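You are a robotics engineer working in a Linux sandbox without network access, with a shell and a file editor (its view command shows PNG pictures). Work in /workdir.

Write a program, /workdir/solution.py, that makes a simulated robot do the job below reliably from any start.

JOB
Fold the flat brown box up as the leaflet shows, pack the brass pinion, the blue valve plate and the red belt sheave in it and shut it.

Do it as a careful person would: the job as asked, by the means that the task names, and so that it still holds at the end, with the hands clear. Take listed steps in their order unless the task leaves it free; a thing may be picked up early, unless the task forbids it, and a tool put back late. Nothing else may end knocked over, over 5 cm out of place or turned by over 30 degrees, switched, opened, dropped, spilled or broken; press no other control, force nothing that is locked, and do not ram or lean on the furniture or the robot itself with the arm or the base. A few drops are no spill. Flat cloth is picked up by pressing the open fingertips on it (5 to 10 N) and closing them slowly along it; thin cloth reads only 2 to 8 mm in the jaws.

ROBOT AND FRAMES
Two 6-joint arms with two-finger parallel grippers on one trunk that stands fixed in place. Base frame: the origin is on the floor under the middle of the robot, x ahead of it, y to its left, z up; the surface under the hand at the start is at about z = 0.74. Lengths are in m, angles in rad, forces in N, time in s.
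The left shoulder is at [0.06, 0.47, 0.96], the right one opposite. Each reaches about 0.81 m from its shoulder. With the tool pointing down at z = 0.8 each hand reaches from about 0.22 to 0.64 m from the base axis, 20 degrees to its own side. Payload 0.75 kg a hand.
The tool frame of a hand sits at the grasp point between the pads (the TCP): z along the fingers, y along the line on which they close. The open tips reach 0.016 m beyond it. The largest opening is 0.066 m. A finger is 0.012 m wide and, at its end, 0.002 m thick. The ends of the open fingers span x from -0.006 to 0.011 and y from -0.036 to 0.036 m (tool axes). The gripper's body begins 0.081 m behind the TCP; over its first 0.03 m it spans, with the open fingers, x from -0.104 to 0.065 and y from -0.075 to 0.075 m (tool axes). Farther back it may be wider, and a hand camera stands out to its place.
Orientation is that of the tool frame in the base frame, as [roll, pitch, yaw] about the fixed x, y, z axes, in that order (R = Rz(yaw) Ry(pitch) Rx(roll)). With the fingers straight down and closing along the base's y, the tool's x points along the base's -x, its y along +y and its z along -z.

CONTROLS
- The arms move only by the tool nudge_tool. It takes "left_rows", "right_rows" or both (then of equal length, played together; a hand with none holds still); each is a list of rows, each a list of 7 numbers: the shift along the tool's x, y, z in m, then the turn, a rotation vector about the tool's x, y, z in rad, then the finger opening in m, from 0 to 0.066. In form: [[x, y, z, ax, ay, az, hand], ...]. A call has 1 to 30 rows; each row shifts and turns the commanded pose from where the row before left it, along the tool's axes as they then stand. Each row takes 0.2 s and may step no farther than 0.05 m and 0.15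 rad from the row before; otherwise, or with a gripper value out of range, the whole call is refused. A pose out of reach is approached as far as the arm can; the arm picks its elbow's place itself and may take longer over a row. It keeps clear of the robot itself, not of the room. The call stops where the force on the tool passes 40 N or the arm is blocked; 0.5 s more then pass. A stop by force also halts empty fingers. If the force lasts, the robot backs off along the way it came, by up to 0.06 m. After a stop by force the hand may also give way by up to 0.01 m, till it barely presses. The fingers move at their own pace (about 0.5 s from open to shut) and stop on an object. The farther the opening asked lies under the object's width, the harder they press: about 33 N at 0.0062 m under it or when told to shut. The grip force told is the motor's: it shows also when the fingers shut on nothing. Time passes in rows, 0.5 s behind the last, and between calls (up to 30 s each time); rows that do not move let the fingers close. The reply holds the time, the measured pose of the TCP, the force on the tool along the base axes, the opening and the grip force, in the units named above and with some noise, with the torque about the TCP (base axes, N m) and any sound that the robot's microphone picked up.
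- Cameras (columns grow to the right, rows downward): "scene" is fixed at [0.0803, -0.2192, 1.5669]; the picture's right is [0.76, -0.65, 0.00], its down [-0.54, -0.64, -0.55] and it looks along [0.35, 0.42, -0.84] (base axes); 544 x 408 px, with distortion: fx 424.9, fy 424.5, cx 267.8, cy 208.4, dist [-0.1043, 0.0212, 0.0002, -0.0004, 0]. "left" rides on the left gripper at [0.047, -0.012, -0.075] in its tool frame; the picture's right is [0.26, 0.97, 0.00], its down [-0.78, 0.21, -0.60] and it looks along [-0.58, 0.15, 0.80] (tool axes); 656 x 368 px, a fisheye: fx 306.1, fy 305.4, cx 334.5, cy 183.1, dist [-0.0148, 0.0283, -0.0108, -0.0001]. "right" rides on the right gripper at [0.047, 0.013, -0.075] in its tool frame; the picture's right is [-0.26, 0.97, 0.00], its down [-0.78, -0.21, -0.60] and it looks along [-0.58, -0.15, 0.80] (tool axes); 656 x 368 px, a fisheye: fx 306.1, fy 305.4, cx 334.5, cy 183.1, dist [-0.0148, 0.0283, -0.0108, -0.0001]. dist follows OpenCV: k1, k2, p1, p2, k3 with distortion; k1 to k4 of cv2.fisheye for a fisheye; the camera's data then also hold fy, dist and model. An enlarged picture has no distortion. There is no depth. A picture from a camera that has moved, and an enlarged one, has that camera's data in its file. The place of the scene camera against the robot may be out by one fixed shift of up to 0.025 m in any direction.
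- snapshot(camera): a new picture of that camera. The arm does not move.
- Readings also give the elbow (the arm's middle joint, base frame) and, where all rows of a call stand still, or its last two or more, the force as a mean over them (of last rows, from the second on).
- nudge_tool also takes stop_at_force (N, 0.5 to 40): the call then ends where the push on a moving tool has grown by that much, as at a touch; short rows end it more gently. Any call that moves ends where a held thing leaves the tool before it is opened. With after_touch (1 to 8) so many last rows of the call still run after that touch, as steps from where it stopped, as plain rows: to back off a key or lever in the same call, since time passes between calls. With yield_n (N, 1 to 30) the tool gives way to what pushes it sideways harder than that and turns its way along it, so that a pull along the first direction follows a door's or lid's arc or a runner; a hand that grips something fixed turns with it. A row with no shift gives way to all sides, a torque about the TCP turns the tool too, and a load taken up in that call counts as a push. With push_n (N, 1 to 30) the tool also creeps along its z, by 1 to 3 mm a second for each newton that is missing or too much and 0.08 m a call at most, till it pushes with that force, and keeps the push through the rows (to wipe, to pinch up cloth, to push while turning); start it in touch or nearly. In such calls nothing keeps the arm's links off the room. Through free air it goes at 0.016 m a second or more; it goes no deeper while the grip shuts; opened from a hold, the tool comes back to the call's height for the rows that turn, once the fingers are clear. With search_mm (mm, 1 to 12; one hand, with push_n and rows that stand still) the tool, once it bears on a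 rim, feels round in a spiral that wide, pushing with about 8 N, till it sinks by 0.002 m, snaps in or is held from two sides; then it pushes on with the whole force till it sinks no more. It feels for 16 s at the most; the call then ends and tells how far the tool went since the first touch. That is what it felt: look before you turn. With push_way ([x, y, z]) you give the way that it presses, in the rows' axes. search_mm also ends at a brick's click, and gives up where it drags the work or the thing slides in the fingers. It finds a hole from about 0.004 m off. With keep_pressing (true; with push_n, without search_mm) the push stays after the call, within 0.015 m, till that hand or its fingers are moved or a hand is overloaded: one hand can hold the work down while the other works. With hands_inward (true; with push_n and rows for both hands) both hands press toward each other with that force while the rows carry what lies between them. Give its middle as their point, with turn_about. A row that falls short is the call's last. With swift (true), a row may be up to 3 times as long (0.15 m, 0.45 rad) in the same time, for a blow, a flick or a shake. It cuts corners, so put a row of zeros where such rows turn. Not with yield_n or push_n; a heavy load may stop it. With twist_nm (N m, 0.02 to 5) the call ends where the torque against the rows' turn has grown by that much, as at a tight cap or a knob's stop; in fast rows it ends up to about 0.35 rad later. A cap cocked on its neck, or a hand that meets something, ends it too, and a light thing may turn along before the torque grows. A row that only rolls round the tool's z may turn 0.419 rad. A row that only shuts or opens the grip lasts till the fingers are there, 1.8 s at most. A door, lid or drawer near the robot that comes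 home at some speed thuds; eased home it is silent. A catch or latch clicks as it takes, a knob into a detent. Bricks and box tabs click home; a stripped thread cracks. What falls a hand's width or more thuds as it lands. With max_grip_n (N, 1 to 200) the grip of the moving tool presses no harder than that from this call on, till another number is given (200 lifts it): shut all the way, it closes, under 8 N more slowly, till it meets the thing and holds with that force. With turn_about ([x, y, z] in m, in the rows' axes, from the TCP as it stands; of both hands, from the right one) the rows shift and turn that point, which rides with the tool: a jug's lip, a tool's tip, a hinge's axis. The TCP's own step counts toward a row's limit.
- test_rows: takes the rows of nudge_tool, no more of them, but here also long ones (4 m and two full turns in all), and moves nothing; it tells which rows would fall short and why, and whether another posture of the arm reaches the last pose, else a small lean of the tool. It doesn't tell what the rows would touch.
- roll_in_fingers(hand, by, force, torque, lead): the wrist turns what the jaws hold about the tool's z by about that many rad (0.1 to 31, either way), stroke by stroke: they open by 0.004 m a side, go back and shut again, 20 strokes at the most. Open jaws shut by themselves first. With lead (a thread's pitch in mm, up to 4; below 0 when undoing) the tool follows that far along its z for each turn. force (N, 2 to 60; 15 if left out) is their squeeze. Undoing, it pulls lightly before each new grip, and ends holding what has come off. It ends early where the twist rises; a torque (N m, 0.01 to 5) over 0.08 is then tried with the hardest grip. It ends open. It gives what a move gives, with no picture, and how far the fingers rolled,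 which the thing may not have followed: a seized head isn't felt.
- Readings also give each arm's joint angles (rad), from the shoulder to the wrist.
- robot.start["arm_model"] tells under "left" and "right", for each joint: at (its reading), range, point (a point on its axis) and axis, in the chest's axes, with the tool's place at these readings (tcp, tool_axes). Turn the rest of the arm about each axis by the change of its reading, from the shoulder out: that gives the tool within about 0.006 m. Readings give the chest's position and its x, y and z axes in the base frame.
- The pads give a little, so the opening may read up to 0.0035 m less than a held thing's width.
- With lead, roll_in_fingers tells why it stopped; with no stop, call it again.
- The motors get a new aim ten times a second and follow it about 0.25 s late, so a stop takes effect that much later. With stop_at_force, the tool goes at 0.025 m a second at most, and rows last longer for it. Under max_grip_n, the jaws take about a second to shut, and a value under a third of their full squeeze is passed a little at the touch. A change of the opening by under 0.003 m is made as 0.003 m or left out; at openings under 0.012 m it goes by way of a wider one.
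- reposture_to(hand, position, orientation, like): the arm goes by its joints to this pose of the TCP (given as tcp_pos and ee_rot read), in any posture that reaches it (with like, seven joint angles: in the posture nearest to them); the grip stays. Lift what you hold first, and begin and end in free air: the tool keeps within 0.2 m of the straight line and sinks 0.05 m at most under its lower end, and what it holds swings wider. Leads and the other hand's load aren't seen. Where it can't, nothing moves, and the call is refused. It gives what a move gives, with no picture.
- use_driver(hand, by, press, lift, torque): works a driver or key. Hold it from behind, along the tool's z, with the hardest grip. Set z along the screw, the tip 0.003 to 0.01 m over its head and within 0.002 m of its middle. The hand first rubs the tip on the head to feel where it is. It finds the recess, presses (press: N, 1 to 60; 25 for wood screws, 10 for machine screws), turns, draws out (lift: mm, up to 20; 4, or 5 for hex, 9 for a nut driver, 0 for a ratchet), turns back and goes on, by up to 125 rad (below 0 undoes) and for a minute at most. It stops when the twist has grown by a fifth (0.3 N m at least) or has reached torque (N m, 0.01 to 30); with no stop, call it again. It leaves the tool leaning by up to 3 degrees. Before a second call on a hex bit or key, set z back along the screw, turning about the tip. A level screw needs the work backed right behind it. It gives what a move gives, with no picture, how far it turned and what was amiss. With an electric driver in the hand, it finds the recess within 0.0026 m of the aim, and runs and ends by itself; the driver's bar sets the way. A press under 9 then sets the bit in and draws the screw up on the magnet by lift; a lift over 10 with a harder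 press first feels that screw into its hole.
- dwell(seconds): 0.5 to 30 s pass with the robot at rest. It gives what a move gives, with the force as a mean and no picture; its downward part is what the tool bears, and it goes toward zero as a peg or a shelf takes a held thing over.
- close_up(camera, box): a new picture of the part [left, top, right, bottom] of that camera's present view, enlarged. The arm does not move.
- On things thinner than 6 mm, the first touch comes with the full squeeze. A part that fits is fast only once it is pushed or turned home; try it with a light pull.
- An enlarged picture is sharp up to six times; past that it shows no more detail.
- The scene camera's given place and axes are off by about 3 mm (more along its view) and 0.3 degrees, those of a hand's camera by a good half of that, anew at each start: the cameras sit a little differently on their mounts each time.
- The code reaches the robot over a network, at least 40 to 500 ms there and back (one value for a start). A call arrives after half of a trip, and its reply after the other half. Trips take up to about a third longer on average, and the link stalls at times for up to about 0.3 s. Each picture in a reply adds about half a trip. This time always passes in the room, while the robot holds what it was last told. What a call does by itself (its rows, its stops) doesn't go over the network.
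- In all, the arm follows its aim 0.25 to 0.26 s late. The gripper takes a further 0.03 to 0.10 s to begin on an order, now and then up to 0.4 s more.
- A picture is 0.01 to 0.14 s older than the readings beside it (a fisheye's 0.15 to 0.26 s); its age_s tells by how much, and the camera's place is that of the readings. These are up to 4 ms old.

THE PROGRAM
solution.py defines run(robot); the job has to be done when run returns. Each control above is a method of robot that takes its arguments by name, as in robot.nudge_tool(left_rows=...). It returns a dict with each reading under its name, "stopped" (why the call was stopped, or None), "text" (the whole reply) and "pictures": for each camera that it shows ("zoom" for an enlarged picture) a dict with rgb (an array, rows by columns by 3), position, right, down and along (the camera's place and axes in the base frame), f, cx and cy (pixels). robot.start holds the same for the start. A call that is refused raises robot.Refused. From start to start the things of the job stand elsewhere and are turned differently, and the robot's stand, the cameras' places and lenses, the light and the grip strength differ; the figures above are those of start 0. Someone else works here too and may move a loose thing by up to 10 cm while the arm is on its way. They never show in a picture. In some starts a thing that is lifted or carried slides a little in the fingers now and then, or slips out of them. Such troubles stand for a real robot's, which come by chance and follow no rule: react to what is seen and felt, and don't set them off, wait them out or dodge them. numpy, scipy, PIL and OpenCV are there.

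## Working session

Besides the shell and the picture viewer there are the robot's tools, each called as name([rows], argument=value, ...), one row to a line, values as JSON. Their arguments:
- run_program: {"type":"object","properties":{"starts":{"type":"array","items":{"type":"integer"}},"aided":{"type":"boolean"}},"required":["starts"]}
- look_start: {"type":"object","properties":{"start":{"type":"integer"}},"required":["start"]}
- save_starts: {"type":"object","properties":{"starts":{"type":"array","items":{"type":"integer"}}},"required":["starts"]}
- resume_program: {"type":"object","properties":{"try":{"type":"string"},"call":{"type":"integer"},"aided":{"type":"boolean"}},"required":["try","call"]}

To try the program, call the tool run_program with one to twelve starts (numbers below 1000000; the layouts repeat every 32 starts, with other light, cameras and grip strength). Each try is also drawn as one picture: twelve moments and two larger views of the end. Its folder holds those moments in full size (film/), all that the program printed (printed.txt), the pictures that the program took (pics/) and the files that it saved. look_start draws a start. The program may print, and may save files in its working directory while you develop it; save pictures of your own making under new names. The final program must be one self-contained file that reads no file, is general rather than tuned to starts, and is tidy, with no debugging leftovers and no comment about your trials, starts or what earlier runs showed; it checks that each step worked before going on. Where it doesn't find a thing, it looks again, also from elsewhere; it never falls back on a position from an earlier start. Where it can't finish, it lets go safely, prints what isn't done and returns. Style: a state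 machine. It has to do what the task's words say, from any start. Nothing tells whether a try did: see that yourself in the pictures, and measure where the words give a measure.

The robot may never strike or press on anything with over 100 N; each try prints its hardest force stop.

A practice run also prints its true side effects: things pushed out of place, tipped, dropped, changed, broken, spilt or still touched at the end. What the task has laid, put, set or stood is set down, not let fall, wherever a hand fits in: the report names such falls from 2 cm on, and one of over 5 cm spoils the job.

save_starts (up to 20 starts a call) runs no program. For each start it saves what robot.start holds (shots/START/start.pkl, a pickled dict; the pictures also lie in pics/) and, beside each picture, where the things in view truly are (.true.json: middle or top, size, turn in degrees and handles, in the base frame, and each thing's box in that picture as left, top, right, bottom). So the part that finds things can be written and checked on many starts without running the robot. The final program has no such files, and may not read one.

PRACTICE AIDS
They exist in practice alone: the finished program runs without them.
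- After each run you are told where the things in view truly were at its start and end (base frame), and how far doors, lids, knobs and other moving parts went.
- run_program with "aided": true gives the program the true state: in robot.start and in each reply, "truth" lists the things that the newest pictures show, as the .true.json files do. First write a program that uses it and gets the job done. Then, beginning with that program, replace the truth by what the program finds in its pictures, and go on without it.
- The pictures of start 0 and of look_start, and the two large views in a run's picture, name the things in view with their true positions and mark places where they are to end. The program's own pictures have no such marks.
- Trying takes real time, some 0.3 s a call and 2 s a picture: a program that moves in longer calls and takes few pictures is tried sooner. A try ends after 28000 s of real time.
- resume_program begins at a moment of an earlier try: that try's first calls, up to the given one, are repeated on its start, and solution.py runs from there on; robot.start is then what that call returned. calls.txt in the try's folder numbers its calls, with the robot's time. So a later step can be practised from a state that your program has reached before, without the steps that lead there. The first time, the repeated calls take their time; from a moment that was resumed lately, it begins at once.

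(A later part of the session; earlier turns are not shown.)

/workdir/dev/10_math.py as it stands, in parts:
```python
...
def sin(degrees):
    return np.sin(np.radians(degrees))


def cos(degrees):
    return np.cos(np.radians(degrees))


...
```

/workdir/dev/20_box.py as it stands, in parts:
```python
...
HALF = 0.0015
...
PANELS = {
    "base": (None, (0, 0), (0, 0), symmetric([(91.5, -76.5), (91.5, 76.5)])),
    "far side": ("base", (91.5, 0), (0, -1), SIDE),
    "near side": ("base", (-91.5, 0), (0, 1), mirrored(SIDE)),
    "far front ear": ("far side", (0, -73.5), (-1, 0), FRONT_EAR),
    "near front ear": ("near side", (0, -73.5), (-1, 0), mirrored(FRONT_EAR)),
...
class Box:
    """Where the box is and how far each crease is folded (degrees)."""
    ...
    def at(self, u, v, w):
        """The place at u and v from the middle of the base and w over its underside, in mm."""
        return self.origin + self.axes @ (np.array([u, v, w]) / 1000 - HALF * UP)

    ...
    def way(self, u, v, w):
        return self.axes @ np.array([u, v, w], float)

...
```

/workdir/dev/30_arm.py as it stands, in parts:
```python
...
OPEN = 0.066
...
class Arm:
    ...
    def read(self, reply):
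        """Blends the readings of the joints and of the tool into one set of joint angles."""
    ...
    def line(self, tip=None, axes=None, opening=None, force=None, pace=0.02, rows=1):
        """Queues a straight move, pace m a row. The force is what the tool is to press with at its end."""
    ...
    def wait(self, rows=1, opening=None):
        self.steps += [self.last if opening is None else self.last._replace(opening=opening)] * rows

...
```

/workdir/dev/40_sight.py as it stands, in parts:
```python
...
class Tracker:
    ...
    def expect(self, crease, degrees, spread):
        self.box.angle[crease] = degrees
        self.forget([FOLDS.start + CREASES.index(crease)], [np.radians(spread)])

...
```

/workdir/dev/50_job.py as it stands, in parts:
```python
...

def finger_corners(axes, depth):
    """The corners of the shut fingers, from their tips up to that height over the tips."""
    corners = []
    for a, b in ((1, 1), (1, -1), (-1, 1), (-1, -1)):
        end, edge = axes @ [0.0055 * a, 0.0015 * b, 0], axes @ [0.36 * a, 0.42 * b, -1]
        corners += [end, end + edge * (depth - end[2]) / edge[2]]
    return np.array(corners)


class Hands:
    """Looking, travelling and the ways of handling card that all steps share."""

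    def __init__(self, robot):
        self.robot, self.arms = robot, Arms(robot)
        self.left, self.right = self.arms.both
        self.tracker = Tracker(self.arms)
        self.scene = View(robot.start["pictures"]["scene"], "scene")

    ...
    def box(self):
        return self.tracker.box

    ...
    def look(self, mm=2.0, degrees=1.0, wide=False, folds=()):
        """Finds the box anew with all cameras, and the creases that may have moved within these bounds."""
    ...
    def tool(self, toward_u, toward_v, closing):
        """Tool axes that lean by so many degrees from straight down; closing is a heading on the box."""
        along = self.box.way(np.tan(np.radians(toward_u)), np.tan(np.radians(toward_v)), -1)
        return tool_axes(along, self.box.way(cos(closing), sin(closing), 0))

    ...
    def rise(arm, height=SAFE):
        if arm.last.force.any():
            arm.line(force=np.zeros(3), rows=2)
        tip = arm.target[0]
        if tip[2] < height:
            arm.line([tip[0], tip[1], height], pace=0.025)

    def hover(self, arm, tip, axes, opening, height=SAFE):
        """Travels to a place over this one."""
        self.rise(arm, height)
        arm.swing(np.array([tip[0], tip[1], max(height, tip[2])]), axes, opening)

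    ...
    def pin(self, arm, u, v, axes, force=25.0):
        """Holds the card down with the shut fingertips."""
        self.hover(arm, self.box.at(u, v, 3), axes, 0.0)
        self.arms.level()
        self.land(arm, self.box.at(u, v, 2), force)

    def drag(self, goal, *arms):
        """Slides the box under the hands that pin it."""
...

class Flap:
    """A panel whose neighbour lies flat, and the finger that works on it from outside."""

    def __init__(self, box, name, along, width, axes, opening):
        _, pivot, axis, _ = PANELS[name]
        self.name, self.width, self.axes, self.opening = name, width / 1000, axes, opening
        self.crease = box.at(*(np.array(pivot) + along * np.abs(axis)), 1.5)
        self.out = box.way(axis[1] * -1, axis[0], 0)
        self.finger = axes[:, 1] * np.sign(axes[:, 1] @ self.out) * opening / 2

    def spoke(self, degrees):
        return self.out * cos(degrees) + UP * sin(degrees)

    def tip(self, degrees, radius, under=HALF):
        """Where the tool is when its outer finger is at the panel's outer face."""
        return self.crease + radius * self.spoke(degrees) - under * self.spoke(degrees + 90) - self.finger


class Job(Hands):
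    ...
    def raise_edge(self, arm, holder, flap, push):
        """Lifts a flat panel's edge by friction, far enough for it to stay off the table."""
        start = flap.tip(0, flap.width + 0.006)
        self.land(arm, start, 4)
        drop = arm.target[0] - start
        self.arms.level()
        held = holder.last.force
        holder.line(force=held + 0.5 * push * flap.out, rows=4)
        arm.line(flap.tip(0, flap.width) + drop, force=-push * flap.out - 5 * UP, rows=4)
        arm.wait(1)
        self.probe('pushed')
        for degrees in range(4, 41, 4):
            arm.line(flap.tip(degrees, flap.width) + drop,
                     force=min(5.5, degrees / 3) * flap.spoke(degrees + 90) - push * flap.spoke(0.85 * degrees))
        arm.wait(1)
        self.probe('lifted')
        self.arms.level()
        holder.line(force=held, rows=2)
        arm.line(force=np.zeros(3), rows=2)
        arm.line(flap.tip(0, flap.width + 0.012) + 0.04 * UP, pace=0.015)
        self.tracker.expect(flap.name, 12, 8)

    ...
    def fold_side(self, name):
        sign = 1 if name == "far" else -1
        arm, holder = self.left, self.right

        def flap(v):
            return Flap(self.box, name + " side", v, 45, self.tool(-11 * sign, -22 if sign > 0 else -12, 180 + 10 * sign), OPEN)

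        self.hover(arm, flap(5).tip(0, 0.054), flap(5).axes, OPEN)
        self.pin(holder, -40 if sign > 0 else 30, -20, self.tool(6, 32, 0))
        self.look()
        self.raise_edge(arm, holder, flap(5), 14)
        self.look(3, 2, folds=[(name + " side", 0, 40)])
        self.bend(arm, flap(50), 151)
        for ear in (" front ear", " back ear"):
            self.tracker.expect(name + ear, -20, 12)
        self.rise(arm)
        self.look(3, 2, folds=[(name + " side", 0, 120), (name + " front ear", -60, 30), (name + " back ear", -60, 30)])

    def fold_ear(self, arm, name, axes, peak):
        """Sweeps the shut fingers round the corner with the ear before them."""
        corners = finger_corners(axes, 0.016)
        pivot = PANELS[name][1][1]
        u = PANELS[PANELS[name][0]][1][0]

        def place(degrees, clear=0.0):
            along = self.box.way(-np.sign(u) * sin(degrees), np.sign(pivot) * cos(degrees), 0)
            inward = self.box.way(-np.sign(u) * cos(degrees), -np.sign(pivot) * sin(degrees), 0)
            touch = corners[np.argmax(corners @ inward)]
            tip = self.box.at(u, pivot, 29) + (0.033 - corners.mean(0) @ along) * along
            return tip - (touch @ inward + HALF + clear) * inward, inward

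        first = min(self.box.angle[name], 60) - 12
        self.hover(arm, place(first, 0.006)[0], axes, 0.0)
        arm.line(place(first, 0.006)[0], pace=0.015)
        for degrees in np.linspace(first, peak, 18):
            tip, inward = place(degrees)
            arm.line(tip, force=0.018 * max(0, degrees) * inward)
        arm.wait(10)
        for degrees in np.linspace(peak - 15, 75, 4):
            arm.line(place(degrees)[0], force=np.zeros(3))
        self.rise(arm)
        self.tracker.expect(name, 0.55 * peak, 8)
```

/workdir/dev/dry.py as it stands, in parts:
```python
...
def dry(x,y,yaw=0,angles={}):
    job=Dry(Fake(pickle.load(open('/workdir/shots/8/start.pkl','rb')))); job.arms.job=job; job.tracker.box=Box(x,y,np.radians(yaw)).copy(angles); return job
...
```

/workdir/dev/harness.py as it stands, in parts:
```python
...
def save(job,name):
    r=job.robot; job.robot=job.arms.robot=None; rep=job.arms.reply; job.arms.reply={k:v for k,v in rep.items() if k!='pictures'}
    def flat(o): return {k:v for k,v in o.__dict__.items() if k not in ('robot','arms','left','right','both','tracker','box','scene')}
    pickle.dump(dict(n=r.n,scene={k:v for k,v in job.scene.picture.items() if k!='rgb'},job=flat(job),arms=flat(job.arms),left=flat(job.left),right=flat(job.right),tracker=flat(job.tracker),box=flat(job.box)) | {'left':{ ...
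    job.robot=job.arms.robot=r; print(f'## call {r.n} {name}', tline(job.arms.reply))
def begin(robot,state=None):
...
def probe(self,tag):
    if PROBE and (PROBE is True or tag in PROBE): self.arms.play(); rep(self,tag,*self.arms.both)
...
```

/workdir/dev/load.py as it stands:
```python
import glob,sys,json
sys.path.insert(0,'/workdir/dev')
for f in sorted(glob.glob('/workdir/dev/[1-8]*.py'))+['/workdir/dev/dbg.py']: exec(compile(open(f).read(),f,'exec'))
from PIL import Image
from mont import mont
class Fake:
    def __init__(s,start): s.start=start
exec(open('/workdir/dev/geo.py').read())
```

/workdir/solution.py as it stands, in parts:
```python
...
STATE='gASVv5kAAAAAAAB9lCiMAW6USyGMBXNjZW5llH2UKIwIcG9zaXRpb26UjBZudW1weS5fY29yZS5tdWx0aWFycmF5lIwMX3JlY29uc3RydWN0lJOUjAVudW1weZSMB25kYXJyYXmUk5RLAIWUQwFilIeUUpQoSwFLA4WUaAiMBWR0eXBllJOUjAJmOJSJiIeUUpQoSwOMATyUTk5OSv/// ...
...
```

resume_program(try="029_start8", call=33, aided=true)

```text
start 8: the program ran to its end; ended at 98 s after 18 calls; force stops 0; side effects: sb box is still touched; picture: runs/040_start8/film.png
truly, at the start (base frame, m): flat brown box middle [0.468, 0.15, 0.741], turned 29.0 degrees; brass pinion middle [0.416, -0.27, 0.749], turned 176.0 degrees; flat brown box inside top [0.467, 0.151, 0.743], turned 29.0 degrees; blue valve plate middle [0.653, -0.144, 0.749], turned 161.0 degrees; red belt sheave middle [0.4, -0.167, 0.749], turned -12.0 degrees; flat brown box left front ear middle [0.418, 0.005, 0.741], turned to -0.0 degrees (shut 90.0, open 0.0); flat brown box left side middle [0.368, 0.094, 0.741], turned to 0.0 degrees (shut 90.0, open 0.0); flat brown box left back ear middle [0.32, 0.18, 0.741], turned to 0.0 degrees (shut 90.0, open 0.0); flat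 brown box back wall middle [0.419, 0.236, 0.741], turned to -0.0 degrees (shut 90.0, open 0.0); flat brown box inner wall middle [0.542, 0.018, 0.741], turned to 0.0 degrees (shut 90.0, open 0.0); flat brown box left lid wing middle [0.281, 0.27, 0.741], turned to 0.0 degrees (shut 90.0, open 0.0); flat brown box wall top middle [0.529, 0.041, 0.741], turned to -0.0 degrees (shut 90.0, open 0.0); flat brown box front wall middle [0.517, 0.063, 0.741], turned to -0.0 degrees (shut 90.0, open 0.0); flat brown box lid middle [0.373, 0.318, 0.741], turned to 0.0 degrees (shut 90.0, open 0.0); flat brown box right side middle [0.567, 0.206, 0.741], turned to 0.0 degrees (shut 90.0, open 0.0); flat brown box right back ear middle [0.519, 0.292, 0.741], turned to 0.0 degrees (shut 90.0, open 0.0)
truly, at the end (base frame, m): flat brown box middle [0.382, 0.086, 0.741], turned 1.0 degrees; brass pinion middle [0.416, -0.27, 0.749], turned 176.0 degrees; flat brown box inside top [0.382, 0.087, 0.743], turned 1.0 degrees; red belt sheave middle [0.4, -0.167, 0.749], turned -12.0 degrees; flat brown box front wall middle [0.385, -0.013, 0.742], turned to 0.0 degrees (shut 90.0, open 0.0); flat brown box right back ear middle [0.485, 0.183, 0.764], turned to -33.8 degrees (shut 90.0, open 0.0); flat brown box left side middle [0.268, 0.083, 0.742], turned to 0.0 degrees (shut 90.0, open 0.0); flat brown box right side middle [0.474, 0.088, 0.764], turned to 90.5 degrees (shut 90.0, open 0.0); flat brown box wall top middle [0.386, -0.039, 0.742], turned to -0.1 degrees (shut 90.0, open 0.0); flat brown box left front ear middle [0.271, -0.019, 0.742], turned to 0.0 degrees (shut 90.0, open 0.0); flat brown box inner wall middle [0.386, -0.065, 0.742], turned to 0.1 degrees (shut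 90.0, open 0.0); flat brown box back wall middle [0.38, 0.185, 0.741], turned to 0.0 degrees (shut 90.0, open 0.0); flat brown box left back ear middle [0.266, 0.181, 0.742], turned to 0.0 degrees (shut 90.0, open 0.0); flat brown box right front ear middle [0.492, -0.008, 0.764], turned to -34.7 degrees (shut 90.0, open 0.0); flat brown box right lid wing middle [0.481, 0.285, 0.742], turned to 0.0 degrees (shut 90.0, open 0.0); flat brown box lid middle [0.377, 0.279, 0.742], turned to -0.0 degrees (shut 90.0, open 0.0)
truly, parts that move: flat brown box left front ear turns from 90 (shut) to 0 (open) degrees: -0 at the start, -0 to -0 on the way, 0 at the end; flat brown box left side turns from 90 (shut) to 0 (open) degrees: 0 at the start, 0 to 0 on the way, 0 at the end; flat brown box left back ear turns from 90 (shut) to 0 (open) degrees: 0 at the start, 0 to 0 on the way, 0 at the end; flat brown box back wall turns from 90 (shut) to 0 (open) degrees: -0 at the start, -0 to -0 on the way, 0 at the end; flat brown box inner wall turns from 90 (shut) to 0 (open) degrees: 0 at the start, 0 to 0.1 on the way, 0.1 at the end; flat brown box left lid wing turns from 90 (shut) to 0 (open) degrees: 0 at the start, 0 to 0 on the way, 0 at the end; flat brown box wall top turns from 90 (shut) to 0 (open) degrees: -0 at the start, -0.1 to -0 on the way, -0.1 at the end; flat brown box front wall turns from 90 (shut) to 0 (open) degrees: -0 at the start, -0 to -0 on the way, 0 at the end
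look 37 [303, 140, 70] t=67 d[0 2] dy0.0 @[0.384, 0.086]1
pushed t=73 [0.383, 0.086, 0.741] y1.0 t0  | l [103.8   3.2  10.1] e[-0.6  1.1  0.9] F[25 -5 -1] g66.0 | r [-37.9 -22.6   4.7] e[ 2.2 -2.6 -0.4] F[-7  1 27] g0.0 
lifted t=76 [0.383, 0.086, 0.741] y1.0 t0 fS=47 | l [90.9  3.  43. ] e[-4.   1.   4.4] F[20 -3  4] g66.0 | r [-37.9 -22.6   4.7] e[ 2.3 -2.6 -0.4] F[-6  2 25] g0.0 
   scan fS best 21.0 [-1084, -616, -268, -13, -182, -915, -1879]
look 43 [269, 106, 60] t=77 d[0 2] dy0.4 @[0.383, 0.086]1 fS=20/19
under t=82 [0.383, 0.086, 0.741] y1.0 t0 fS=25 | l [97.  43.1 14.1] e[-5.4 -4.  -1.1] F[15 -4 -2] g66.0 | r [-37.4 -22.9   4.5] e[ 2.1 -2.9 -0.5] F[-2  1 30] g0.0 
60 t=84 [0.383, 0.086, 0.741] y1.0 t0 fS=60 | l [79.3 43.3 34.6] e[-7.1 -3.8 -3.3] F[13 -5 -4] g66.0 | r [-37.6 -22.8   4.6] e[ 1.9 -2.8 -0.4] F[-1  1 28] g0.0 
peak t=93 [0.382, 0.086, 0.741] y1.0 t0 fS=157 fFE=-68 fBE=-65 | l [25.4 46.3 26.5] e[-2.4 -0.7 -3.5] F[ 9 -3  9] g66.0 | r [-37.6 -22.9   4.5] e[ 1.9 -2.9 -0.5] F[-1  1 28] g0.0 
   scan fS best 87.0 [-6511, -6619, -6725, -6717, -6586, -6367, -6036, -5594, -5084, -4467, -3683, -2829, -1717, -794, -10, -172, -808, -1474, -2077, -2445, -2901]
   scan fFE best -33.0 [-201, -189, -159, -108, -5, -41, -116, -209, -332, -469, -555, -621, -705, -733, -755, -752]
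   scan fBE best -33.0 [-1143, -1014, -802, -501, -130, -60, -464, -902, -1238, -1434, -1514, -1520, -1534, -1568, -1638, -1652]
look 51 [352, 150, 79] t=96 d[1 2] dy0.7 @[0.382, 0.086]1 fS=90/91 fFE=-35/-37 fBE=-34/-35
## call 51 far t=96 [0.382, 0.086, 0.741] y1.0 t0 fS=90 fFE=-35 fBE=-34
```

```bash
cd /workdir; python3 - <<'E'
s=open('dev/50_job.py').read()
s=s.replace("for degrees in range(4, 41, 4):","for degrees in range(4, 37, 4):").replace("self.tracker.expect(flap.name, 12, 8)","self.tracker.expect(flap.name, 15, 8)")
s=s.replace('''

class Flap:''','''
    def shift(self, arm, x, y):
        """Slides the box there under the one hand that pins it."""
        self.drag(Box(x, y, self.box.yaw), arm)


class Flap:''')
s+='''
    def fold_ears(self, end):
        arm, holder = (self.left, self.right) if end == "back" else (self.right, self.left)
        if end == "back":
            spot, axes = (0, -30, self.tool(0, 32, 0)), {"far": self.tool(5, -15, 180), "near": self.tool(0, -12, 180)}
        else:
            spot, axes = (0, 15, self.tool(0, -30, 180)), {"far": self.tool(17, 25, 0), "near": self.tool(0, 18, 0)}
        self.hover(arm, self.box.at(0, 130 * arm.side, 0), axes["near"], 0.0)
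        self.pin(holder, *spot, 16)
        for side in ("near", "far"):
            self.look()
            name = f"{side} {end} ear"
            self.fold_ear(arm, name, axes[side], 150)
            self.look(3, 2, folds=[(name, -45, 120)])
'''
s=s.replace("        arm.wait(10)\n","        arm.wait(10)\n        self.probe('ear')\n")
open('dev/50_job.py','w').write(s)
E
cat > /tmp/d.py <<'E'
exec(open('/workdir/dev/dry.py').read())
j=dry(0.385,0.09); j.fold_side('far'); j.shift(j.right,0.42,0.08); j.fold_side('near'); j.shift(j.right,0.40,0.08)
for e in ('near front ear','far front ear','near back ear','far back ear'): j.box.angle[e]=-35
j.fold_ears('back'); j.fold_ears('front')
E
python3 /tmp/d.py
```

```text
fold_side                    n= 26 gap=34@7 l: body 125 fW@15 q3 0.95 q5 1.27 dq 0.08 x 0.43..0.58 q456 [-0.4  1.3 -2.1] | r: body 23 IW@21 q3 1.38 q5 0.42 dq 0.11 x 0.26..0.41 q456 [0.5 0.4 2.2]
fold_side                    n= 27 gap=53@21 l: body 51 fBE@11 q3 0.95 q5 1.12 dq 0.07 x 0.42..0.60 q456 [-0.4  1.2 -2.1] | r: body 23 IW@25 q3 1.39 q5 0.42 dq 0.00 x 0.26..0.41 q456 [0.5 0.4 2.2]
fold_side                    n= 61 gap=52@29 l: body 49 fBE@7 q3 1.05 q5 0.90 dq 0.09 x 0.35..0.60 q456 [-0.5  1.1 -2. ] | r: body 23 IW@0 q3 1.39 q5 0.42 dq 0.00 x 0.26..0.41 q456 [0.5 0.4 2.2]
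drag/shift                   n=  8 gap=68@5 l: body 109 fBE@0 q3 1.34 q5 1.12 dq 0.00 x 0.41..0.54 q456 [-0.5  1.1 -2. ] | r: body 23 IW@0 q3 1.32 q5 0.42 dq 0.02 x 0.26..0.45 q456 [0.5 0.5 2.1]
fold_side                    n= 19 gap=2@3 l: body 105 fBE@0 q3 1.45 q5 0.62 dq 0.12 x 0.23..0.50 q456 [ 0.1  0.6 -2.5] | r: body 23 IW@0 q3 1.00 q5 0.48 dq 0.17 x 0.29..0.52 q456 [0.5 0.7 2.1]
fold_side                    n= 27 gap=22@13 l: body 70 nBE@11 q3 1.85 q5 0.43 dq 0.05 x 0.21..0.38 q456 [ 0.1  0.5 -2.5] | r: body 23 IW@0 q3 1.01 q5 0.67 dq 0.00 x 0.36..0.52 q456 [0.5 0.7 2.1]
fold_side                    n= 61 gap=26@29 l: body 57 nBE@7 q3 1.82 q5 0.34 dq 0.08 x 0.21..0.45 q456 [ 0.   0.6 -2.3] | r: body 23 IW@0 q3 1.01 q5 0.67 dq 0.00 x 0.36..0.52 q456 [0.5 0.7 2.1]
drag/shift                   n=  6 gap=44@3 l: body 118 nBE@0 q3 1.94 q5 0.58 dq 0.00 x 0.27..0.39 q456 [ 0.   0.6 -2.3] | r: body 23 IW@3 q3 1.01 q5 0.61 dq 0.04 x 0.34..0.52 q456 [0.5 0.6 2.1]
fold_ears                    n= 17 gap=44@0 l: body 113 nBE@0 q3 1.86 q5 0.58 dq 0.13 x 0.27..0.43 q456 [-0.2  0.8 -2. ] | r: body 23 IW@0 q3 1.11 q5 0.61 dq 0.08 x 0.32..0.50 q456 [0.6 0.6 2. ]
fold_ears                    n= 45 gap=30@27 l: body 77 nBE@27 q3 1.86 q5 0.48 dq 0.09 x 0.19..0.43 q456 [-0.2  0.7 -2.1] | r: body 27 IW@0 q3 1.22 q5 0.64 dq 0.00 x 0.32..0.47 q456 [0.6 0.6 2. ]
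fold_ears                    n= 46 gap=36@28 l: body 75 fBE@28 q3 1.22 q5 0.68 dq 0.13 x 0.34..0.60 q456 [-0.2  0.8 -2. ] | r: body 27 IW@0 q3 1.22 q5 0.64 dq 0.00 x 0.32..0.47 q456 [0.6 0.6 2. ]
fold_ears                    n= 19 gap=23@5 l: body 30 L@15 q3 1.66 q5 0.54 dq 0.16 x 0.32..0.47 q456 [-0.9  0.5 -1.5] | r: body 27 IW@0 q3 1.21 q5 0.64 dq 0.08 x 0.32..0.47 q456 [0.3 0.9 2.2]
fold_ears                    n= 44 gap=29@26 l: body 30 L@0 q3 1.75 q5 0.54 dq 0.00 x 0.32..0.47 q456 [-0.9  0.5 -1.5] | r: body 73 nFE@26 q3 1.31 q5 0.59 dq 0.08 x 0.19..0.42 q456 [0.3 0.8 2.4]
fold_ears                    n= 46 gap=25@28 l: body 30 L@0 q3 1.75 q5 0.54 dq 0.00 x 0.32..0.47 q456 [-0.9  0.5 -1.5] | r: body 51 nFE@28 q3 0.76 q5 0.49 dq 0.13 x 0.34..0.59 q456 [0.2 0.6 2.3]
```

```bash
cd /workdir; python3 - <<'E'
s=open('dev/50_job.py').read()
s=s.replace('''        self.hover(arm, flap(5).tip(0, 0.054), flap(5).axes, OPEN)
''','''        if sign < 0:
            self.hover(arm, self.box.at(0, 110, 0), flap(5).axes, OPEN)
        self.hover(arm, flap(5).tip(0, 0.054), flap(5).axes, OPEN)
''')
s=s.replace('''        self.pin(holder, *spot, 16)
''','''        self.pin(holder, *spot, 22)
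        if end == "front":
            self.shift(holder, 0.39, 0.04)
''')
open('dev/50_job.py','w').write(s)
E
python3 /tmp/d.py | cut -c1-45 | tr '\n' ';' | tr -s ' '; dev/mk runs/040_start8/state_51_far.pkl <<'E'
def run(robot):
    global PROBE, SCAN
    job=j=begin(robot,STATE); PROBE=['lifted','peak','ear']
    j.shift(j.right,0.42,0.08); j.fold_side('near'); save(job,'near'); j.shift(j.right,0.40,0.08)
    j.fold_ears('back'); save(job,'back'); j.fold_ears('front'); save(job,'ears')
E
```

```text
fold_side n= 26 gap=34@7 l;fold_side n= 27 gap=53@21 ;fold_side n= 61 gap=52@29 ;drag/shift n= 8 gap=68@5 l;fold_side n= 22 gap=27@11 ;fold_side n= 27 gap=22@13 ;fold_side n= 61 gap=26@29 ;drag/shift n= 6 gap=44@3 l;fold_ears n= 18 gap=44@0 l;fold_ears n= 45 gap=30@27 ;fold_ears n= 46 gap=36@28 ;drag/shift n= 28 gap=23@5 l;fold_ears n= 44 gap=29@26 ;fold_ears n= 46 gap=25@28 ;
```

resume_program(try="040_start8", call=51, aided=true)

```text
start 8: the program ran to its end; ended at 208 s after 55 calls; force stops 0; side effects: sb box is still touched; picture: runs/041_start8/film.png
truly, at the start (base frame, m): flat brown box middle [0.468, 0.15, 0.741], turned 29.0 degrees; brass pinion middle [0.416, -0.27, 0.749], turned 176.0 degrees; flat brown box inside top [0.467, 0.151, 0.743], turned 29.0 degrees; blue valve plate middle [0.653, -0.144, 0.749], turned 161.0 degrees; red belt sheave middle [0.4, -0.167, 0.749], turned -12.0 degrees; flat brown box left front ear middle [0.418, 0.005, 0.741], turned to -0.0 degrees (shut 90.0, open 0.0); flat brown box left side middle [0.368, 0.094, 0.741], turned to 0.0 degrees (shut 90.0, open 0.0); flat brown box left back ear middle [0.32, 0.18, 0.741], turned to 0.0 degrees (shut 90.0, open 0.0); flat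 brown box back wall middle [0.419, 0.236, 0.741], turned to -0.0 degrees (shut 90.0, open 0.0); flat brown box inner wall middle [0.542, 0.018, 0.741], turned to 0.0 degrees (shut 90.0, open 0.0); flat brown box left lid wing middle [0.281, 0.27, 0.741], turned to 0.0 degrees (shut 90.0, open 0.0); flat brown box wall top middle [0.529, 0.041, 0.741], turned to -0.0 degrees (shut 90.0, open 0.0); flat brown box front wall middle [0.517, 0.063, 0.741], turned to -0.0 degrees (shut 90.0, open 0.0); flat brown box lid middle [0.373, 0.318, 0.741], turned to 0.0 degrees (shut 90.0, open 0.0); flat brown box right side middle [0.567, 0.206, 0.741], turned to 0.0 degrees (shut 90.0, open 0.0); flat brown box right back ear middle [0.519, 0.292, 0.741], turned to 0.0 degrees (shut 90.0, open 0.0)
truly, at the end (base frame, m): flat brown box middle [0.381, 0.038, 0.741], turned -5.0 degrees; brass pinion middle [0.416, -0.27, 0.749], turned 176.0 degrees; flat brown box inside top [0.382, 0.04, 0.743], turned -5.0 degrees; blue valve plate middle [0.653, -0.144, 0.749], turned 161.0 degrees; flat brown box right front ear middle [0.461, -0.071, 0.764], turned to 4.2 degrees (shut 90.0, open 0.0); flat brown box back wall middle [0.39, 0.137, 0.742], turned to 0.0 degrees (shut 90.0, open 0.0); flat brown box right side middle [0.472, 0.031, 0.764], turned to 90.8 degrees (shut 90.0, open 0.0); flat brown box left side middle [0.29, 0.046, 0.764], turned to 88.1 degrees (shut 90.0, open 0.0); flat brown box right back ear middle [0.481, 0.129, 0.764], turned to 0.3 degrees (shut 90.0, open 0.0); flat brown box left back ear middle [0.298, 0.145, 0.764], turned to 0.0 degrees (shut 90.0, open 0.0); flat brown box front wall middle [0.373, -0.06, 0.741], turned to -0.0 degrees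 (shut 90.0, open 0.0); flat brown box wall top middle [0.371, -0.086, 0.742], turned to 0.0 degrees (shut 90.0, open 0.0); flat brown box inner wall middle [0.368, -0.112, 0.742], turned to 1.4 degrees (shut 90.0, open 0.0); flat brown box left front ear middle [0.281, -0.055, 0.764], turned to 1.0 degrees (shut 90.0, open 0.0); flat brown box lid middle [0.398, 0.231, 0.742], turned to -0.0 degrees (shut 90.0, open 0.0); flat brown box right lid wing middle [0.502, 0.225, 0.742], turned to 0.1 degrees (shut 90.0, open 0.0)
truly, parts that move: flat brown box left front ear turns from 90 (shut) to 0 (open) degrees: -0 at the start, -52.1 to 11 on the way, 1 at the end; flat brown box left side turns from 90 (shut) to 0 (open) degrees: 0 at the start, 0 to 152.7 on the way, 88.1 at the end; flat brown box left back ear turns from 90 (shut) to 0 (open) degrees: 0 at the start, -52 to 17.7 on the way, 0 at the end; flat brown box back wall turns from 90 (shut) to 0 (open) degrees: -0 at the start, -6.5 to 1 on the way, 0 at the end; flat brown box inner wall turns from 90 (shut) to 0 (open) degrees: 0 at the start, 0 to 2.1 on the way, 1.4 at the end; flat brown box left lid wing turns from 90 (shut) to 0 (open) degrees: 0 at the start, 0 to 0.1 on the way, 0.1 at the end; flat brown box wall top turns from 90 (shut) to 0 (open) degrees: -0 at the start, -0.2 to 1.2 on the way, 0 at the end; flat brown box front wall turns from 90 (shut) to 0 (open) degrees: -0 at the start, -4.3 to 1.6 on the way, -0 at the end
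847]
look 67 [382, 233, 48] t=131 d[2 2] dy0.1 @[0.412, 0.082]3 nS=88/88 nFE=-25/-26 nBE=-25/-26
## call 67 near t=131 [0.412, 0.082, 0.741] y3.0 t0 fS=90 nS=88 fFE=-35 nFE=-25 fBE=-34 nBE=-25
look 72 [372, 171, 81] t=140 d[1 2] dy0.6 @[0.4, 0.078]2 nFE=-25/-25
ear t=151 [0.415, 0.066, 0.743] y0.0 t1 fS=90 nS=114 fFE=-35 nFE=-25 nBE=17 FW=2 BW=-6 L=5 | l [-66.4  69.4  24.2] e[-2.4 20.3 -4.8] F[-9 23 11] g0.0 | r [ 15.7 -47.2   5.5] e[ 14.9 -13.9   0.7] F[ 6  0 26] g0.0 
   scan nBE best 90.0 [-1538, -1492, -1376, -1236, -1073, -904, -730, -597, -513, -442, -375, -313, -242, -191, -155, -129, -101, -78, -57, -41, -23, -9, 0, -2, -8, -14, -20, -26]
look 78 [465, 144, 85] t=153 d[1 2] dy0.2 @[0.416, 0.066]0 nBE=3/91(6) FW=1/0
look 81 [440, 147, 89] t=153 d[1 2] dy0.2 @[0.416, 0.066]0
ear t=167 [0.416, 0.065, 0.742] y-1.0 t0 fS=102 nS=88 fFE=-35 nFE=-25 fBE=15 FW=1 BW=-2 L=1 | l [90.9 76.5 33. ] e[25.4 28.2  4. ] F[-5 16  7] g0.0 | r [  1.8 -35.4   4.9] e[ 15.4 -14.1  -0.1] F[ 4 -3 26] g0.0 
   scan fBE best 0.0 [-968, -1022, -1028, -999, -912, -745, -446, -38, -131, -357, -466, -498, -507, -509, -508, -509, -506, -503, -501, -497, -495, -492, -496, -502, -508, -514, -520, -526]
look 87 [386, 55, 87] t=169 d[1 2] dy-0.3 @[0.416, 0.065]0 fS=91/91
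## call 87 back t=169 [0.416, 0.065, 0.741] y0.0 t0 fS=91 nS=88 fFE=-35 nFE=-25 FW=1
look 91 [425, 67, 132] t=177 d[2 2] dy-0.0 @[0.385, 0.043]-2 fS=90/91 nBE=3/92(6)
ear t=189 [0.39, 0.044, 0.743] y-1.0 t1 fS=90 nS=116 fFE=-35 nFE=9 nBE=1 FW=-4 WT=1 IW=2 BW=1 | l [ 5.5 13.6  6.2] e[2.5 3.  1.3] F[-1  5 26] g0.0 | r [-78.1 -44.8  28.4] e[-13.7   3.   -0.6] F[-7 -9  4] g0.0 
   scan nFE best 81.0 [-1792, -1677, -1488, -1275, -1036, -798, -527, -292, -95, -50, -18, -3, -6, -8, -9, -8, -8, -4, -3, -1, -1, 0, -4, -10, -17, -26, -39, -67]
look 97 [389, 66, 110] t=191 d[2 3] dy0.0 @[0.39, 0.043]-1 nFE=1/80(6) nBE=0/92(6)
look 100 [387, 63, 110] t=191 d[2 3] dy0.0 @[0.39, 0.043]-1 nBE=0/93(6)
ear t=204 [0.391, 0.046, 0.741] y0.0 t0 fS=90 nS=88 fFE=22 nFE=1 IW=1 | l [ 1.8 14.4  5.3] e[3.5 4.7 0.4] F[-1  8 30] g0.0 | r [100.5 -73.5  37.5] e[ 31.9 -28.1   8.5] F[ -8 -19   9] g0.0 
   scan fFE best 75.0 [-1421, -1286, -1063, -820, -609, -617, -659, -612, -494, -384, -227, -133, -73, -59, -47, -32, -16, -10, -7, -7, 0, 0, -6, -21, -26, -35, -44, -50]
look 106 [373, 61, 57] t=207 d[2 3] dy0.0 @[0.381, 0.038]-5 fS=91/91 fFE=4/75(6) nFE=1/79(6) IW=1/0
## call 106 ears t=207 [0.381, 0.038, 0.741] y-5.0 t0 fS=91 nS=88 fFE=4 nFE=1 IW=1
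```

```bash
cd /workdir; dev/out | cut -c1-200 | head -30
```

```text
look 56 [372, 223, 107] t=105 d[1 1] dy0.1 @[0.412, 0.083]3 fFE=-35/-35 fBE=-34/-34
lifted t=113 [0.412, 0.082, 0.741] y3.0 t0 fS=90 nS=46 fFE=-35 fBE=-34 | l [-91.2   2.7  41.4] e[5.7 2.1 6.6] F[-18   7   4] g66.0 | r [ 33.5 -27.3   4.5] e[ 1.8 -1.9 -0.4] F[10  2 23] g0.0 
   scan nS best 21.0 [-3573, -2560, -1458, -386, -76, -855, -1785]
look 61 [348, 154, 68] t=114 d[2 2] dy0.2 @[0.412, 0.082]3 nS=21/21
peak t=128 [0.412, 0.082, 0.741] y3.0 t0 fS=90 nS=153 fFE=-35 nFE=-52 fBE=-34 nBE=-52 | l [-27.4  47.1  27.2] e[ 0.5  1.5 -1.6] F[-7  2 10] g66.0 | r [ 33.1 -27.    4.7] e[ 1.8 -1.9 -0.2] F[ 3  2 27] 
   scan nS best 87.0 [-14367, -13477, -12514, -11476, -10473, -9522, -8591, -7693, -6944, -6089, -5063, -3850, -2472, -1003, -129, -577, -1563, -2544, -3600, -4840, -6311]
   scan nFE best -27.0 [-418, -342, -289, -224, -126, -31, -12, -69, -108, -122, -131, -136, -144, -152, -162, -170]
   scan nBE best -24.0 [-2187, -2050, -1806, -1421, -965, -391, 0, -449, -719, -876, -921, -872, -838, -839, -844, -847]
look 67 [382, 233, 48] t=131 d[2 2] dy0.1 @[0.412, 0.082]3 nS=88/88 nFE=-25/-26 nBE=-25/-26
## call 67 near t=131 [0.412, 0.082, 0.741] y3.0 t0 fS=90 nS=88 fFE=-35 nFE=-25 fBE=-34 nBE=-25
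look 72 [372, 171, 81] t=140 d[1 2] dy0.6 @[0.4, 0.078]2 nFE=-25/-25
ear t=151 [0.415, 0.066, 0.743] y0.0 t1 fS=90 nS=114 fFE=-35 nFE=-25 nBE=17 FW=2 BW=-6 L=5 | l [-66.4  69.4  24.2] e[-2.4 20.3 -4.8] F[-9 23 11] g0.0 | r [ 15.7 -47.2   5.5] e[ 14.9 -13.9   0.7] F[ 6 
   scan nBE best 90.0 [-1538, -1492, -1376, -1236, -1073, -904, -730, -597, -513, -442, -375, -313, -242, -191, -155, -129, -101, -78, -57, -41, -23, -9, 0, -2, -8, -14, -20, -26]
look 78 [465, 144, 85] t=153 d[1 2] dy0.2 @[0.416, 0.066]0 nBE=3/91(6) FW=1/0
look 81 [440, 147, 89] t=153 d[1 2] dy0.2 @[0.416, 0.066]0
ear t=167 [0.416, 0.065, 0.742] y-1.0 t0 fS=102 nS=88 fFE=-35 nFE=-25 fBE=15 FW=1 BW=-2 L=1 | l [90.9 76.5 33. ] e[25.4 28.2  4. ] F[-5 16  7] g0.0 | r [  1.8 -35.4   4.9] e[ 15.4 -14.1  -0.1] F[ 4 -3
   scan fBE best 0.0 [-968, -1022, -1028, -999, -912, -745, -446, -38, -131, -357, -466, -498, -507, -509, -508, -509, -506, -503, -501, -497, -495, -492, -496, -502, -508, -514, -520, -526]
look 87 [386, 55, 87] t=169 d[1 2] dy-0.3 @[0.416, 0.065]0 fS=91/91
## call 87 back t=169 [0.416, 0.065, 0.741] y0.0 t0 fS=91 nS=88 fFE=-35 nFE=-25 FW=1
look 91 [425, 67, 132] t=177 d[2 2] dy-0.0 @[0.385, 0.043]-2 fS=90/91 nBE=3/92(6)
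ear t=189 [0.39, 0.044, 0.743] y-1.0 t1 fS=90 nS=116 fFE=-35 nFE=9 nBE=1 FW=-4 WT=1 IW=2 BW=1 | l [ 5.5 13.6  6.2] e[2.5 3.  1.3] F[-1  5 26] g0.0 | r [-78.1 -44.8  28.4] e[-13.7   3.   -0.6] F[-7 -9 
   scan nFE best 81.0 [-1792, -1677, -1488, -1275, -1036, -798, -527, -292, -95, -50, -18, -3, -6, -8, -9, -8, -8, -4, -3, -1, -1, 0, -4, -10, -17, -26, -39, -67]
look 97 [389, 66, 110] t=191 d[2 3] dy0.0 @[0.39, 0.043]-1 nFE=1/80(6) nBE=0/92(6)
look 100 [387, 63, 110] t=191 d[2 3] dy0.0 @[0.39, 0.043]-1 nBE=0/93(6)
ear t=204 [0.391, 0.046, 0.741] y0.0 t0 fS=90 nS=88 fFE=22 nFE=1 IW=1 | l [ 1.8 14.4  5.3] e[3.5 4.7 0.4] F[-1  8 30] g0.0 | r [100.5 -73.5  37.5] e[ 31.9 -28.1   8.5] F[ -8 -19   9] g0.0 
   scan fFE best 75.0 [-1421, -1286, -1063, -820, -609, -617, -659, -612, -494, -384, -227, -133, -73, -59, -47, -32, -16, -10, -7, -7, 0, 0, -6, -21, -26, -35, -44, -50]
look 106 [373, 61, 57] t=207 d[2 3] dy0.0 @[0.381, 0.038]-5 fS=91/91 fFE=4/75(6) nFE=1/79(6) IW=1/0
## call 106 ears t=207 [0.381, 0.038, 0.741] y-5.0 t0 fS=91 nS=88 fFE=4 nFE=1 IW=1
```

```bash
cd /workdir; python3 - <<'E'
s=open('dev/50_job.py').read()
i=s.index("def finger_corners("); k=s.index("class Hands:")
s=s[:i]+'''def finger_corners(axes, outward, opening, depth):
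    """The corners of the finger on the outward side, from its tip up to that height over the tool's point."""
    side, corners = np.sign(axes[:, 1] @ outward), []
    for a in (1, -1):
        for thickness, flare in ((0.0, 0.087), (0.0015, 0.42)):
            end, edge = axes @ [0.0055 * a, side * (opening / 2 + thickness), 0], axes @ [0.36 * a, side * flare, -1]
            corners += [end, end + edge * (depth - end[2]) / edge[2]]
    return np.array(corners)


'''+s[k:]
i=s.index("    def fold_ear(")
s=s[:i]+'''    def fold_ear(self, arm, name, axes, peak):
        """Sweeps one fingertip round the corner with the ear before it; low at first, or the side would tip in."""
        side, (_, v), _, outline = PANELS[name]
        u, opening = PANELS[side][1][0], 0.036
        radius = (max(abs(corner[1] - v) for corner in outline) - 15) / 1000

        def place(degrees, clear=0.0):
            along = self.box.way(-np.sign(u) * sin(degrees), np.sign(v) * cos(degrees), 0)
            inward = self.box.way(-np.sign(u) * cos(degrees), -np.sign(v) * sin(degrees), 0)
            height = np.interp(degrees, (60, 110), (13, 26))
            corners = finger_corners(axes, self.box.way(u, 0, 0), opening, (42 - height) / 1000)
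            tip = self.box.at(u, v, height) + (radius - corners[::2].mean(0) @ along) * along
            return tip - (max(corners @ inward) + HALF + clear) * inward, inward

        first = min(self.box.angle[name], 60) - 8
        self.hover(arm, place(first, 0.005)[0], axes, opening)
        arm.line(place(first, 0.005)[0], pace=0.015)
        for degrees in np.linspace(first, peak, 20):
            tip, inward = place(degrees)
            arm.line(tip, force=np.interp(degrees, (first, first + 30, 150), (0, 1.5, 2.5)) * inward)
            if 40 < degrees < 50: self.probe('ear')
        arm.wait(12)
        self.probe('ear')
        for degrees in np.linspace(peak - 15, 70, 4):
            arm.line(place(degrees)[0], force=np.zeros(3))
        self.rise(arm)
        self.tracker.expect(name, 0.55 * peak, 8)

    def fold_ears(self, end):
        arm, holder = (self.left, self.right) if end == "back" else (self.right, self.left)
        if end == "back":
            spot, leans = (0, -35, self.tool(0, 32, 0)), {"far": (0, -24, 180), "near": (0, -20, 180)}
        else:
            spot, leans = (0, 35, self.tool(0, -30, 180)), {"far": (4, 32, 0), "near": (0, 22, 0)}
        self.hover(arm, self.box.at(0, 130 * arm.side, 0), self.tool(*leans["near"]), 0.036)
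        self.pin(holder, *spot, 22)
        if end == "front":
            self.shift(holder, 0.385, 0.02)
        for side in ("near", "far"):
            self.look()
            name = f"{side} {end} ear"
            self.fold_ear(arm, name, self.tool(*leans[side]), 155)
            self.look(3, 2, folds=[(name, -45, 120)])
'''
open('dev/50_job.py','w').write(s)
E
python3 /tmp/d.py | tail -6; dev/mk runs/041_start8/state_67_near.pkl <<'E'
def run(robot):
    global PROBE, SCAN
    job=j=begin(robot,STATE); PROBE=['ear']; SCAN=False
    j.shift(j.right,0.40,0.08)
    j.fold_ears('back'); save(job,'back'); j.fold_ears('front'); save(job,'ears')
E
```

```text
fold_ears                    n= 18 gap=44@0 l: body 113 nBE@0 q3 1.93 q5 0.58 dq 0.21 x 0.27..0.45 q456 [-0.5  0.7 -1.7] | r: body 23 IW@0 q3 1.11 q5 0.61 dq 0.11 x 0.32..0.50 q456 [0.6 0.6 2. ]
fold_ears                    n= 49 gap=43@29 l: body 63 nS@9 q3 1.91 q5 0.36 dq 0.08 x 0.21..0.44 q456 [-0.5  0.7 -1.9] | r: body 28 table@0 q3 1.24 q5 0.63 dq 0.00 x 0.33..0.48 q456 [0.6 0.6 2. ]
fold_ears                    n= 51 gap=50@31 l: body 54 L@19 q3 1.33 q5 0.66 dq 0.14 x 0.31..0.59 q456 [-0.5  0.8 -1.7] | r: body 28 table@0 q3 1.24 q5 0.63 dq 0.00 x 0.33..0.48 q456 [0.6 0.6 2. ]
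drag/shift                   n= 30 gap=48@5 l: body 21 nBE@27 q3 1.68 q5 0.52 dq 0.07 x 0.31..0.48 q456 [-0.8  0.5 -1.7] | r: body 28 table@0 q3 1.24 q5 0.63 dq 0.09 x 0.32..0.48 q456 [0.4 0.8 2.1]
fold_ears                    n= 49 gap=37@29 l: body 30 L@0 q3 1.68 q5 0.52 dq 0.00 x 0.31..0.46 q456 [-0.8  0.5 -1.7] | r: body 63 table@10 q3 1.60 q5 0.37 dq 0.12 x 0.19..0.43 q456 [0.4 0.7 2.1]
fold_ears                    n= 51 gap=51@31 l: body 30 L@0 q3 1.68 q5 0.52 dq 0.00 x 0.31..0.46 q456 [-0.8  0.5 -1.7] | r: body 35 table@15 q3 1.20 q5 0.51 dq 0.12 x 0.30..0.58 q456 [0.7 0.6 1.7]
```

resume_program(try="041_start8", call=67, aided=true)

```text
start 8: the program ran to its end; ended at 213 s after 40 calls; force stops 0; side effects: sb box is still touched; picture: runs/042_start8/film.png
truly, at the start (base frame, m): flat brown box middle [0.468, 0.15, 0.741], turned 29.0 degrees; brass pinion middle [0.416, -0.27, 0.749], turned 176.0 degrees; flat brown box inside top [0.467, 0.151, 0.743], turned 29.0 degrees; blue valve plate middle [0.653, -0.144, 0.749], turned 161.0 degrees; red belt sheave middle [0.4, -0.167, 0.749], turned -12.0 degrees; flat brown box left front ear middle [0.418, 0.005, 0.741], turned to -0.0 degrees (shut 90.0, open 0.0); flat brown box left side middle [0.368, 0.094, 0.741], turned to 0.0 degrees (shut 90.0, open 0.0); flat brown box left back ear middle [0.32, 0.18, 0.741], turned to 0.0 degrees (shut 90.0, open 0.0); flat brown box back wall middle [0.419, 0.236, 0.741], turned to -0.0 degrees (shut 90.0, open 0.0); flat brown box inner wall middle [0.542, 0.018, 0.741], turned to 0.0 degrees (shut 90.0, open 0.0); flat brown box left lid wing middle [0.281, 0.27, 0.741], turned to 0.0 degrees (shut 90.0, open 0.0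); flat brown box wall top middle [0.529, 0.041, 0.741], turned to -0.0 degrees (shut 90.0, open 0.0); flat brown box front wall middle [0.517, 0.063, 0.741], turned to -0.0 degrees (shut 90.0, open 0.0); flat brown box lid middle [0.373, 0.318, 0.741], turned to 0.0 degrees (shut 90.0, open 0.0); flat brown box right side middle [0.567, 0.206, 0.741], turned to 0.0 degrees (shut 90.0, open 0.0); flat brown box right back ear middle [0.519, 0.292, 0.741], turned to 0.0 degrees (shut 90.0, open 0.0)
truly, at the end (base frame, m): flat brown box middle [0.385, 0.023, 0.741], turned 2.0 degrees; brass pinion middle [0.416, -0.27, 0.749], turned 176.0 degrees; flat brown box inside top [0.385, 0.025, 0.743], turned 2.0 degrees; blue valve plate middle [0.653, -0.144, 0.749], turned 161.0 degrees; red belt sheave middle [0.4, -0.172, 0.749], turned -9.0 degrees; flat brown box back wall middle [0.381, 0.122, 0.742], turned to 0.0 degrees (shut 90.0, open 0.0); flat brown box right back ear middle [0.452, 0.101, 0.767], turned to 84.2 degrees (shut 90.0, open 0.0); flat brown box left back ear middle [0.312, 0.095, 0.768], turned to 86.4 degrees (shut 90.0, open 0.0); flat brown box right front ear middle [0.454, -0.051, 0.768], turned to 83.5 degrees (shut 90.0, open 0.0); flat brown box front wall middle [0.388, -0.076, 0.742], turned to 0.1 degrees (shut 90.0, open 0.0); flat brown box wall top middle [0.389, -0.102, 0.742], turned to -0.1 degrees (shut 90.0, open 0.0); flat brown box right side middle [0.479, 0.027, 0.764], turned to 82.0 degrees (shut 90.0, open 0.0); flat brown box left side middle [0.29, 0.02, 0.764], turned to 81.3 degrees (shut 90.0, open 0.0); flat brown box inner wall middle [0.39, -0.127, 0.742], turned to 0.1 degrees (shut 90.0, open 0.0); flat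 brown box left front ear middle [0.321, -0.053, 0.768], turned to 88.9 degrees (shut 90.0, open 0.0); flat brown box lid middle [0.378, 0.216, 0.742], turned to -0.0 degrees (shut 90.0, open 0.0)
truly, parts that move: flat brown box left front ear turns from 90 (shut) to 0 (open) degrees: -0 at the start, -52.1 to 158.5 on the way, 88.9 at the end; flat brown box left side turns from 90 (shut) to 0 (open) degrees: 0 at the start, 0 to 152.7 on the way, 81.3 at the end; flat brown box left back ear turns from 90 (shut) to 0 (open) degrees: 0 at the start, -52 to 154.5 on the way, 86.4 at the end; flat brown box back wall turns from 90 (shut) to 0 (open) degrees: -0 at the start, -0 to 0.1 on the way, 0 at the end; flat brown box inner wall turns from 90 (shut) to 0 (open) degrees: 0 at the start, 0 to 0.1 on the way, 0.1 at the end; flat brown box left lid wing turns from 90 (shut) to 0 (open) degrees: 0 at the start, 0 to 0 on the way, 0 at the end; flat brown box wall top turns from 90 (shut) to 0 (open) degrees: -0 at the start, -0.1 to -0 on the way, -0.1 at the end; flat brown box front wall turns from 90 (shut) to 0 (open) degrees: -0 at the start, -0 to 0.1 on the way, 0.1 at the end
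look 72 [377, 185, 88] t=139 d[2 1] dy0.4 @[0.399, 0.078]2 nFE=-25/-25
ear t=146 [0.399, 0.078, 0.741] y2.0 t0 fS=90 nS=88 fFE=-35 nFE=-25 nBE=52 | l [-50.6  99.8  15. ] e[-0.4 -3.6  2. ] F[-7  4  2] g36.2 | r [  1.1 -39.7   4.7] e[ 0.3 -1.4 -0.2] F[ 0  2 21] g0.0 
ear t=151 [0.399, 0.078, 0.741] y2.0 t0 fS=90 nS=82 fFE=-35 nFE=-25 nBE=154 | l [-53.2  41.1  26.9] e[-4.6 -2.9  0.9] F[2 0 2] g36.0 | r [  1.2 -39.8   4.7] e[ 0.3 -1.5 -0.3] F[ 0  2 22] g0.0 
look 78 [369, 161, 72] t=154 d[2 1] dy0.5 @[0.399, 0.078]2 nS=81/88 nBE=87/83(6)
look 81 [367, 166, 70] t=154 d[2 1] dy0.5 @[0.399, 0.078]2
ear t=162 [0.399, 0.077, 0.741] y2.0 t0 fS=86 nS=81 fFE=-35 nFE=-25 fBE=52 nBE=87 | l [ 50.2 100.8  14. ] e[-2.4 -4.2  1. ] F[ 8 -3 -4] g36.2 | r [  1.3 -40.1   4.8] e[ 0.1 -1.9  0. ] F[ 1  2 23] g0.0 
ear t=168 [0.399, 0.077, 0.741] y2.0 t0 fS=82 nS=81 fFE=-35 nFE=-25 fBE=151 nBE=87 | l [53.4 43.3 29. ] e[ 4.3 -0.4  3. ] F[-7  5  3] g35.7 | r [  1.2 -40.1   4.7] e[ 0.1 -1.9 -0. ] F[ 1  2 23] g0.0 
look 87 [242, 51, 38] t=170 d[1 3] dy-0.1 @[0.399, 0.077]2 fS=82/91 fBE=84/84(6) nBE=87/82(6)
## call 87 back t=170 [0.399, 0.077, 0.741] y2.0 t0 fS=82 nS=81 fFE=-35 nFE=-25 fBE=84 nBE=87
look 92 [264, 27, 37] t=180 d[0 3] dy0.2 @[0.385, 0.023]2 fBE=84/77 nBE=86/84(4)
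ear t=187 [0.385, 0.023, 0.741] y2.0 t0 fS=82 nS=85 fFE=-35 nFE=49 fBE=84 nBE=86 | l [ 1.9 32.4  4.8] e[2.5 3.1 0.2] F[-1  5 27] g0.0 | r [ -44.7 -107.3   15.6] e[-0.   1.2  2.6] F[-7 -5  2] g36.2 
ear t=192 [0.385, 0.023, 0.741] y2.0 t0 fS=82 nS=83 fFE=-35 nFE=158 fBE=84 nBE=86 | l [ 2.1 32.1  4.8] e[2.6 2.9 0.3] F[ 0  3 27] g0.0 | r [-51.3 -33.7  25.3] e[-5.6  3.3 -0.7] F[-3 -5  3] g36.0 
look 98 [241, 41, 47] t=195 d[-1  3] dy-0.5 @[0.385, 0.023]2 nFE=89/83(6)
look 101 [246, 43, 45] t=195 d[-1  2] dy-0.5 @[0.385, 0.023]2 nFE=89/81(6)
ear t=204 [0.385, 0.023, 0.741] y2.0 t0 fS=92 nS=81 fFE=51 nFE=89 fBE=84 nBE=86 | l [ 3.7 32.   4.6] e[2.7 2.8 0.3] F[ 0  4 29] g0.0 | r [  44.6 -106.9   12.4] e[-3.3  3.2 -0.6] F[ 8  4 -5] g36.2 
ear t=209 [0.385, 0.023, 0.741] y2.0 t0 fS=82 nS=81 fFE=150 nFE=89 fBE=84 nBE=86 | l [ 3.7 32.   4.6] e[2.7 2.8 0.3] F[-1  4 28] g0.0 | r [ 52.7 -37.7  26.4] e[ 4.8 -2.2  0.4] F[-9 -6  3] g36.0 
look 107 [254, 42, 62] t=211 d[-2  2] dy-0.5 @[0.385, 0.023]2 fFE=84/32 nFE=89/80(6) nBE=86/83(4)
## call 107 ears t=211 [0.385, 0.023, 0.741] y2.0 t0 fS=82 nS=81 fFE=84 nFE=89 fBE=84 nBE=86
```

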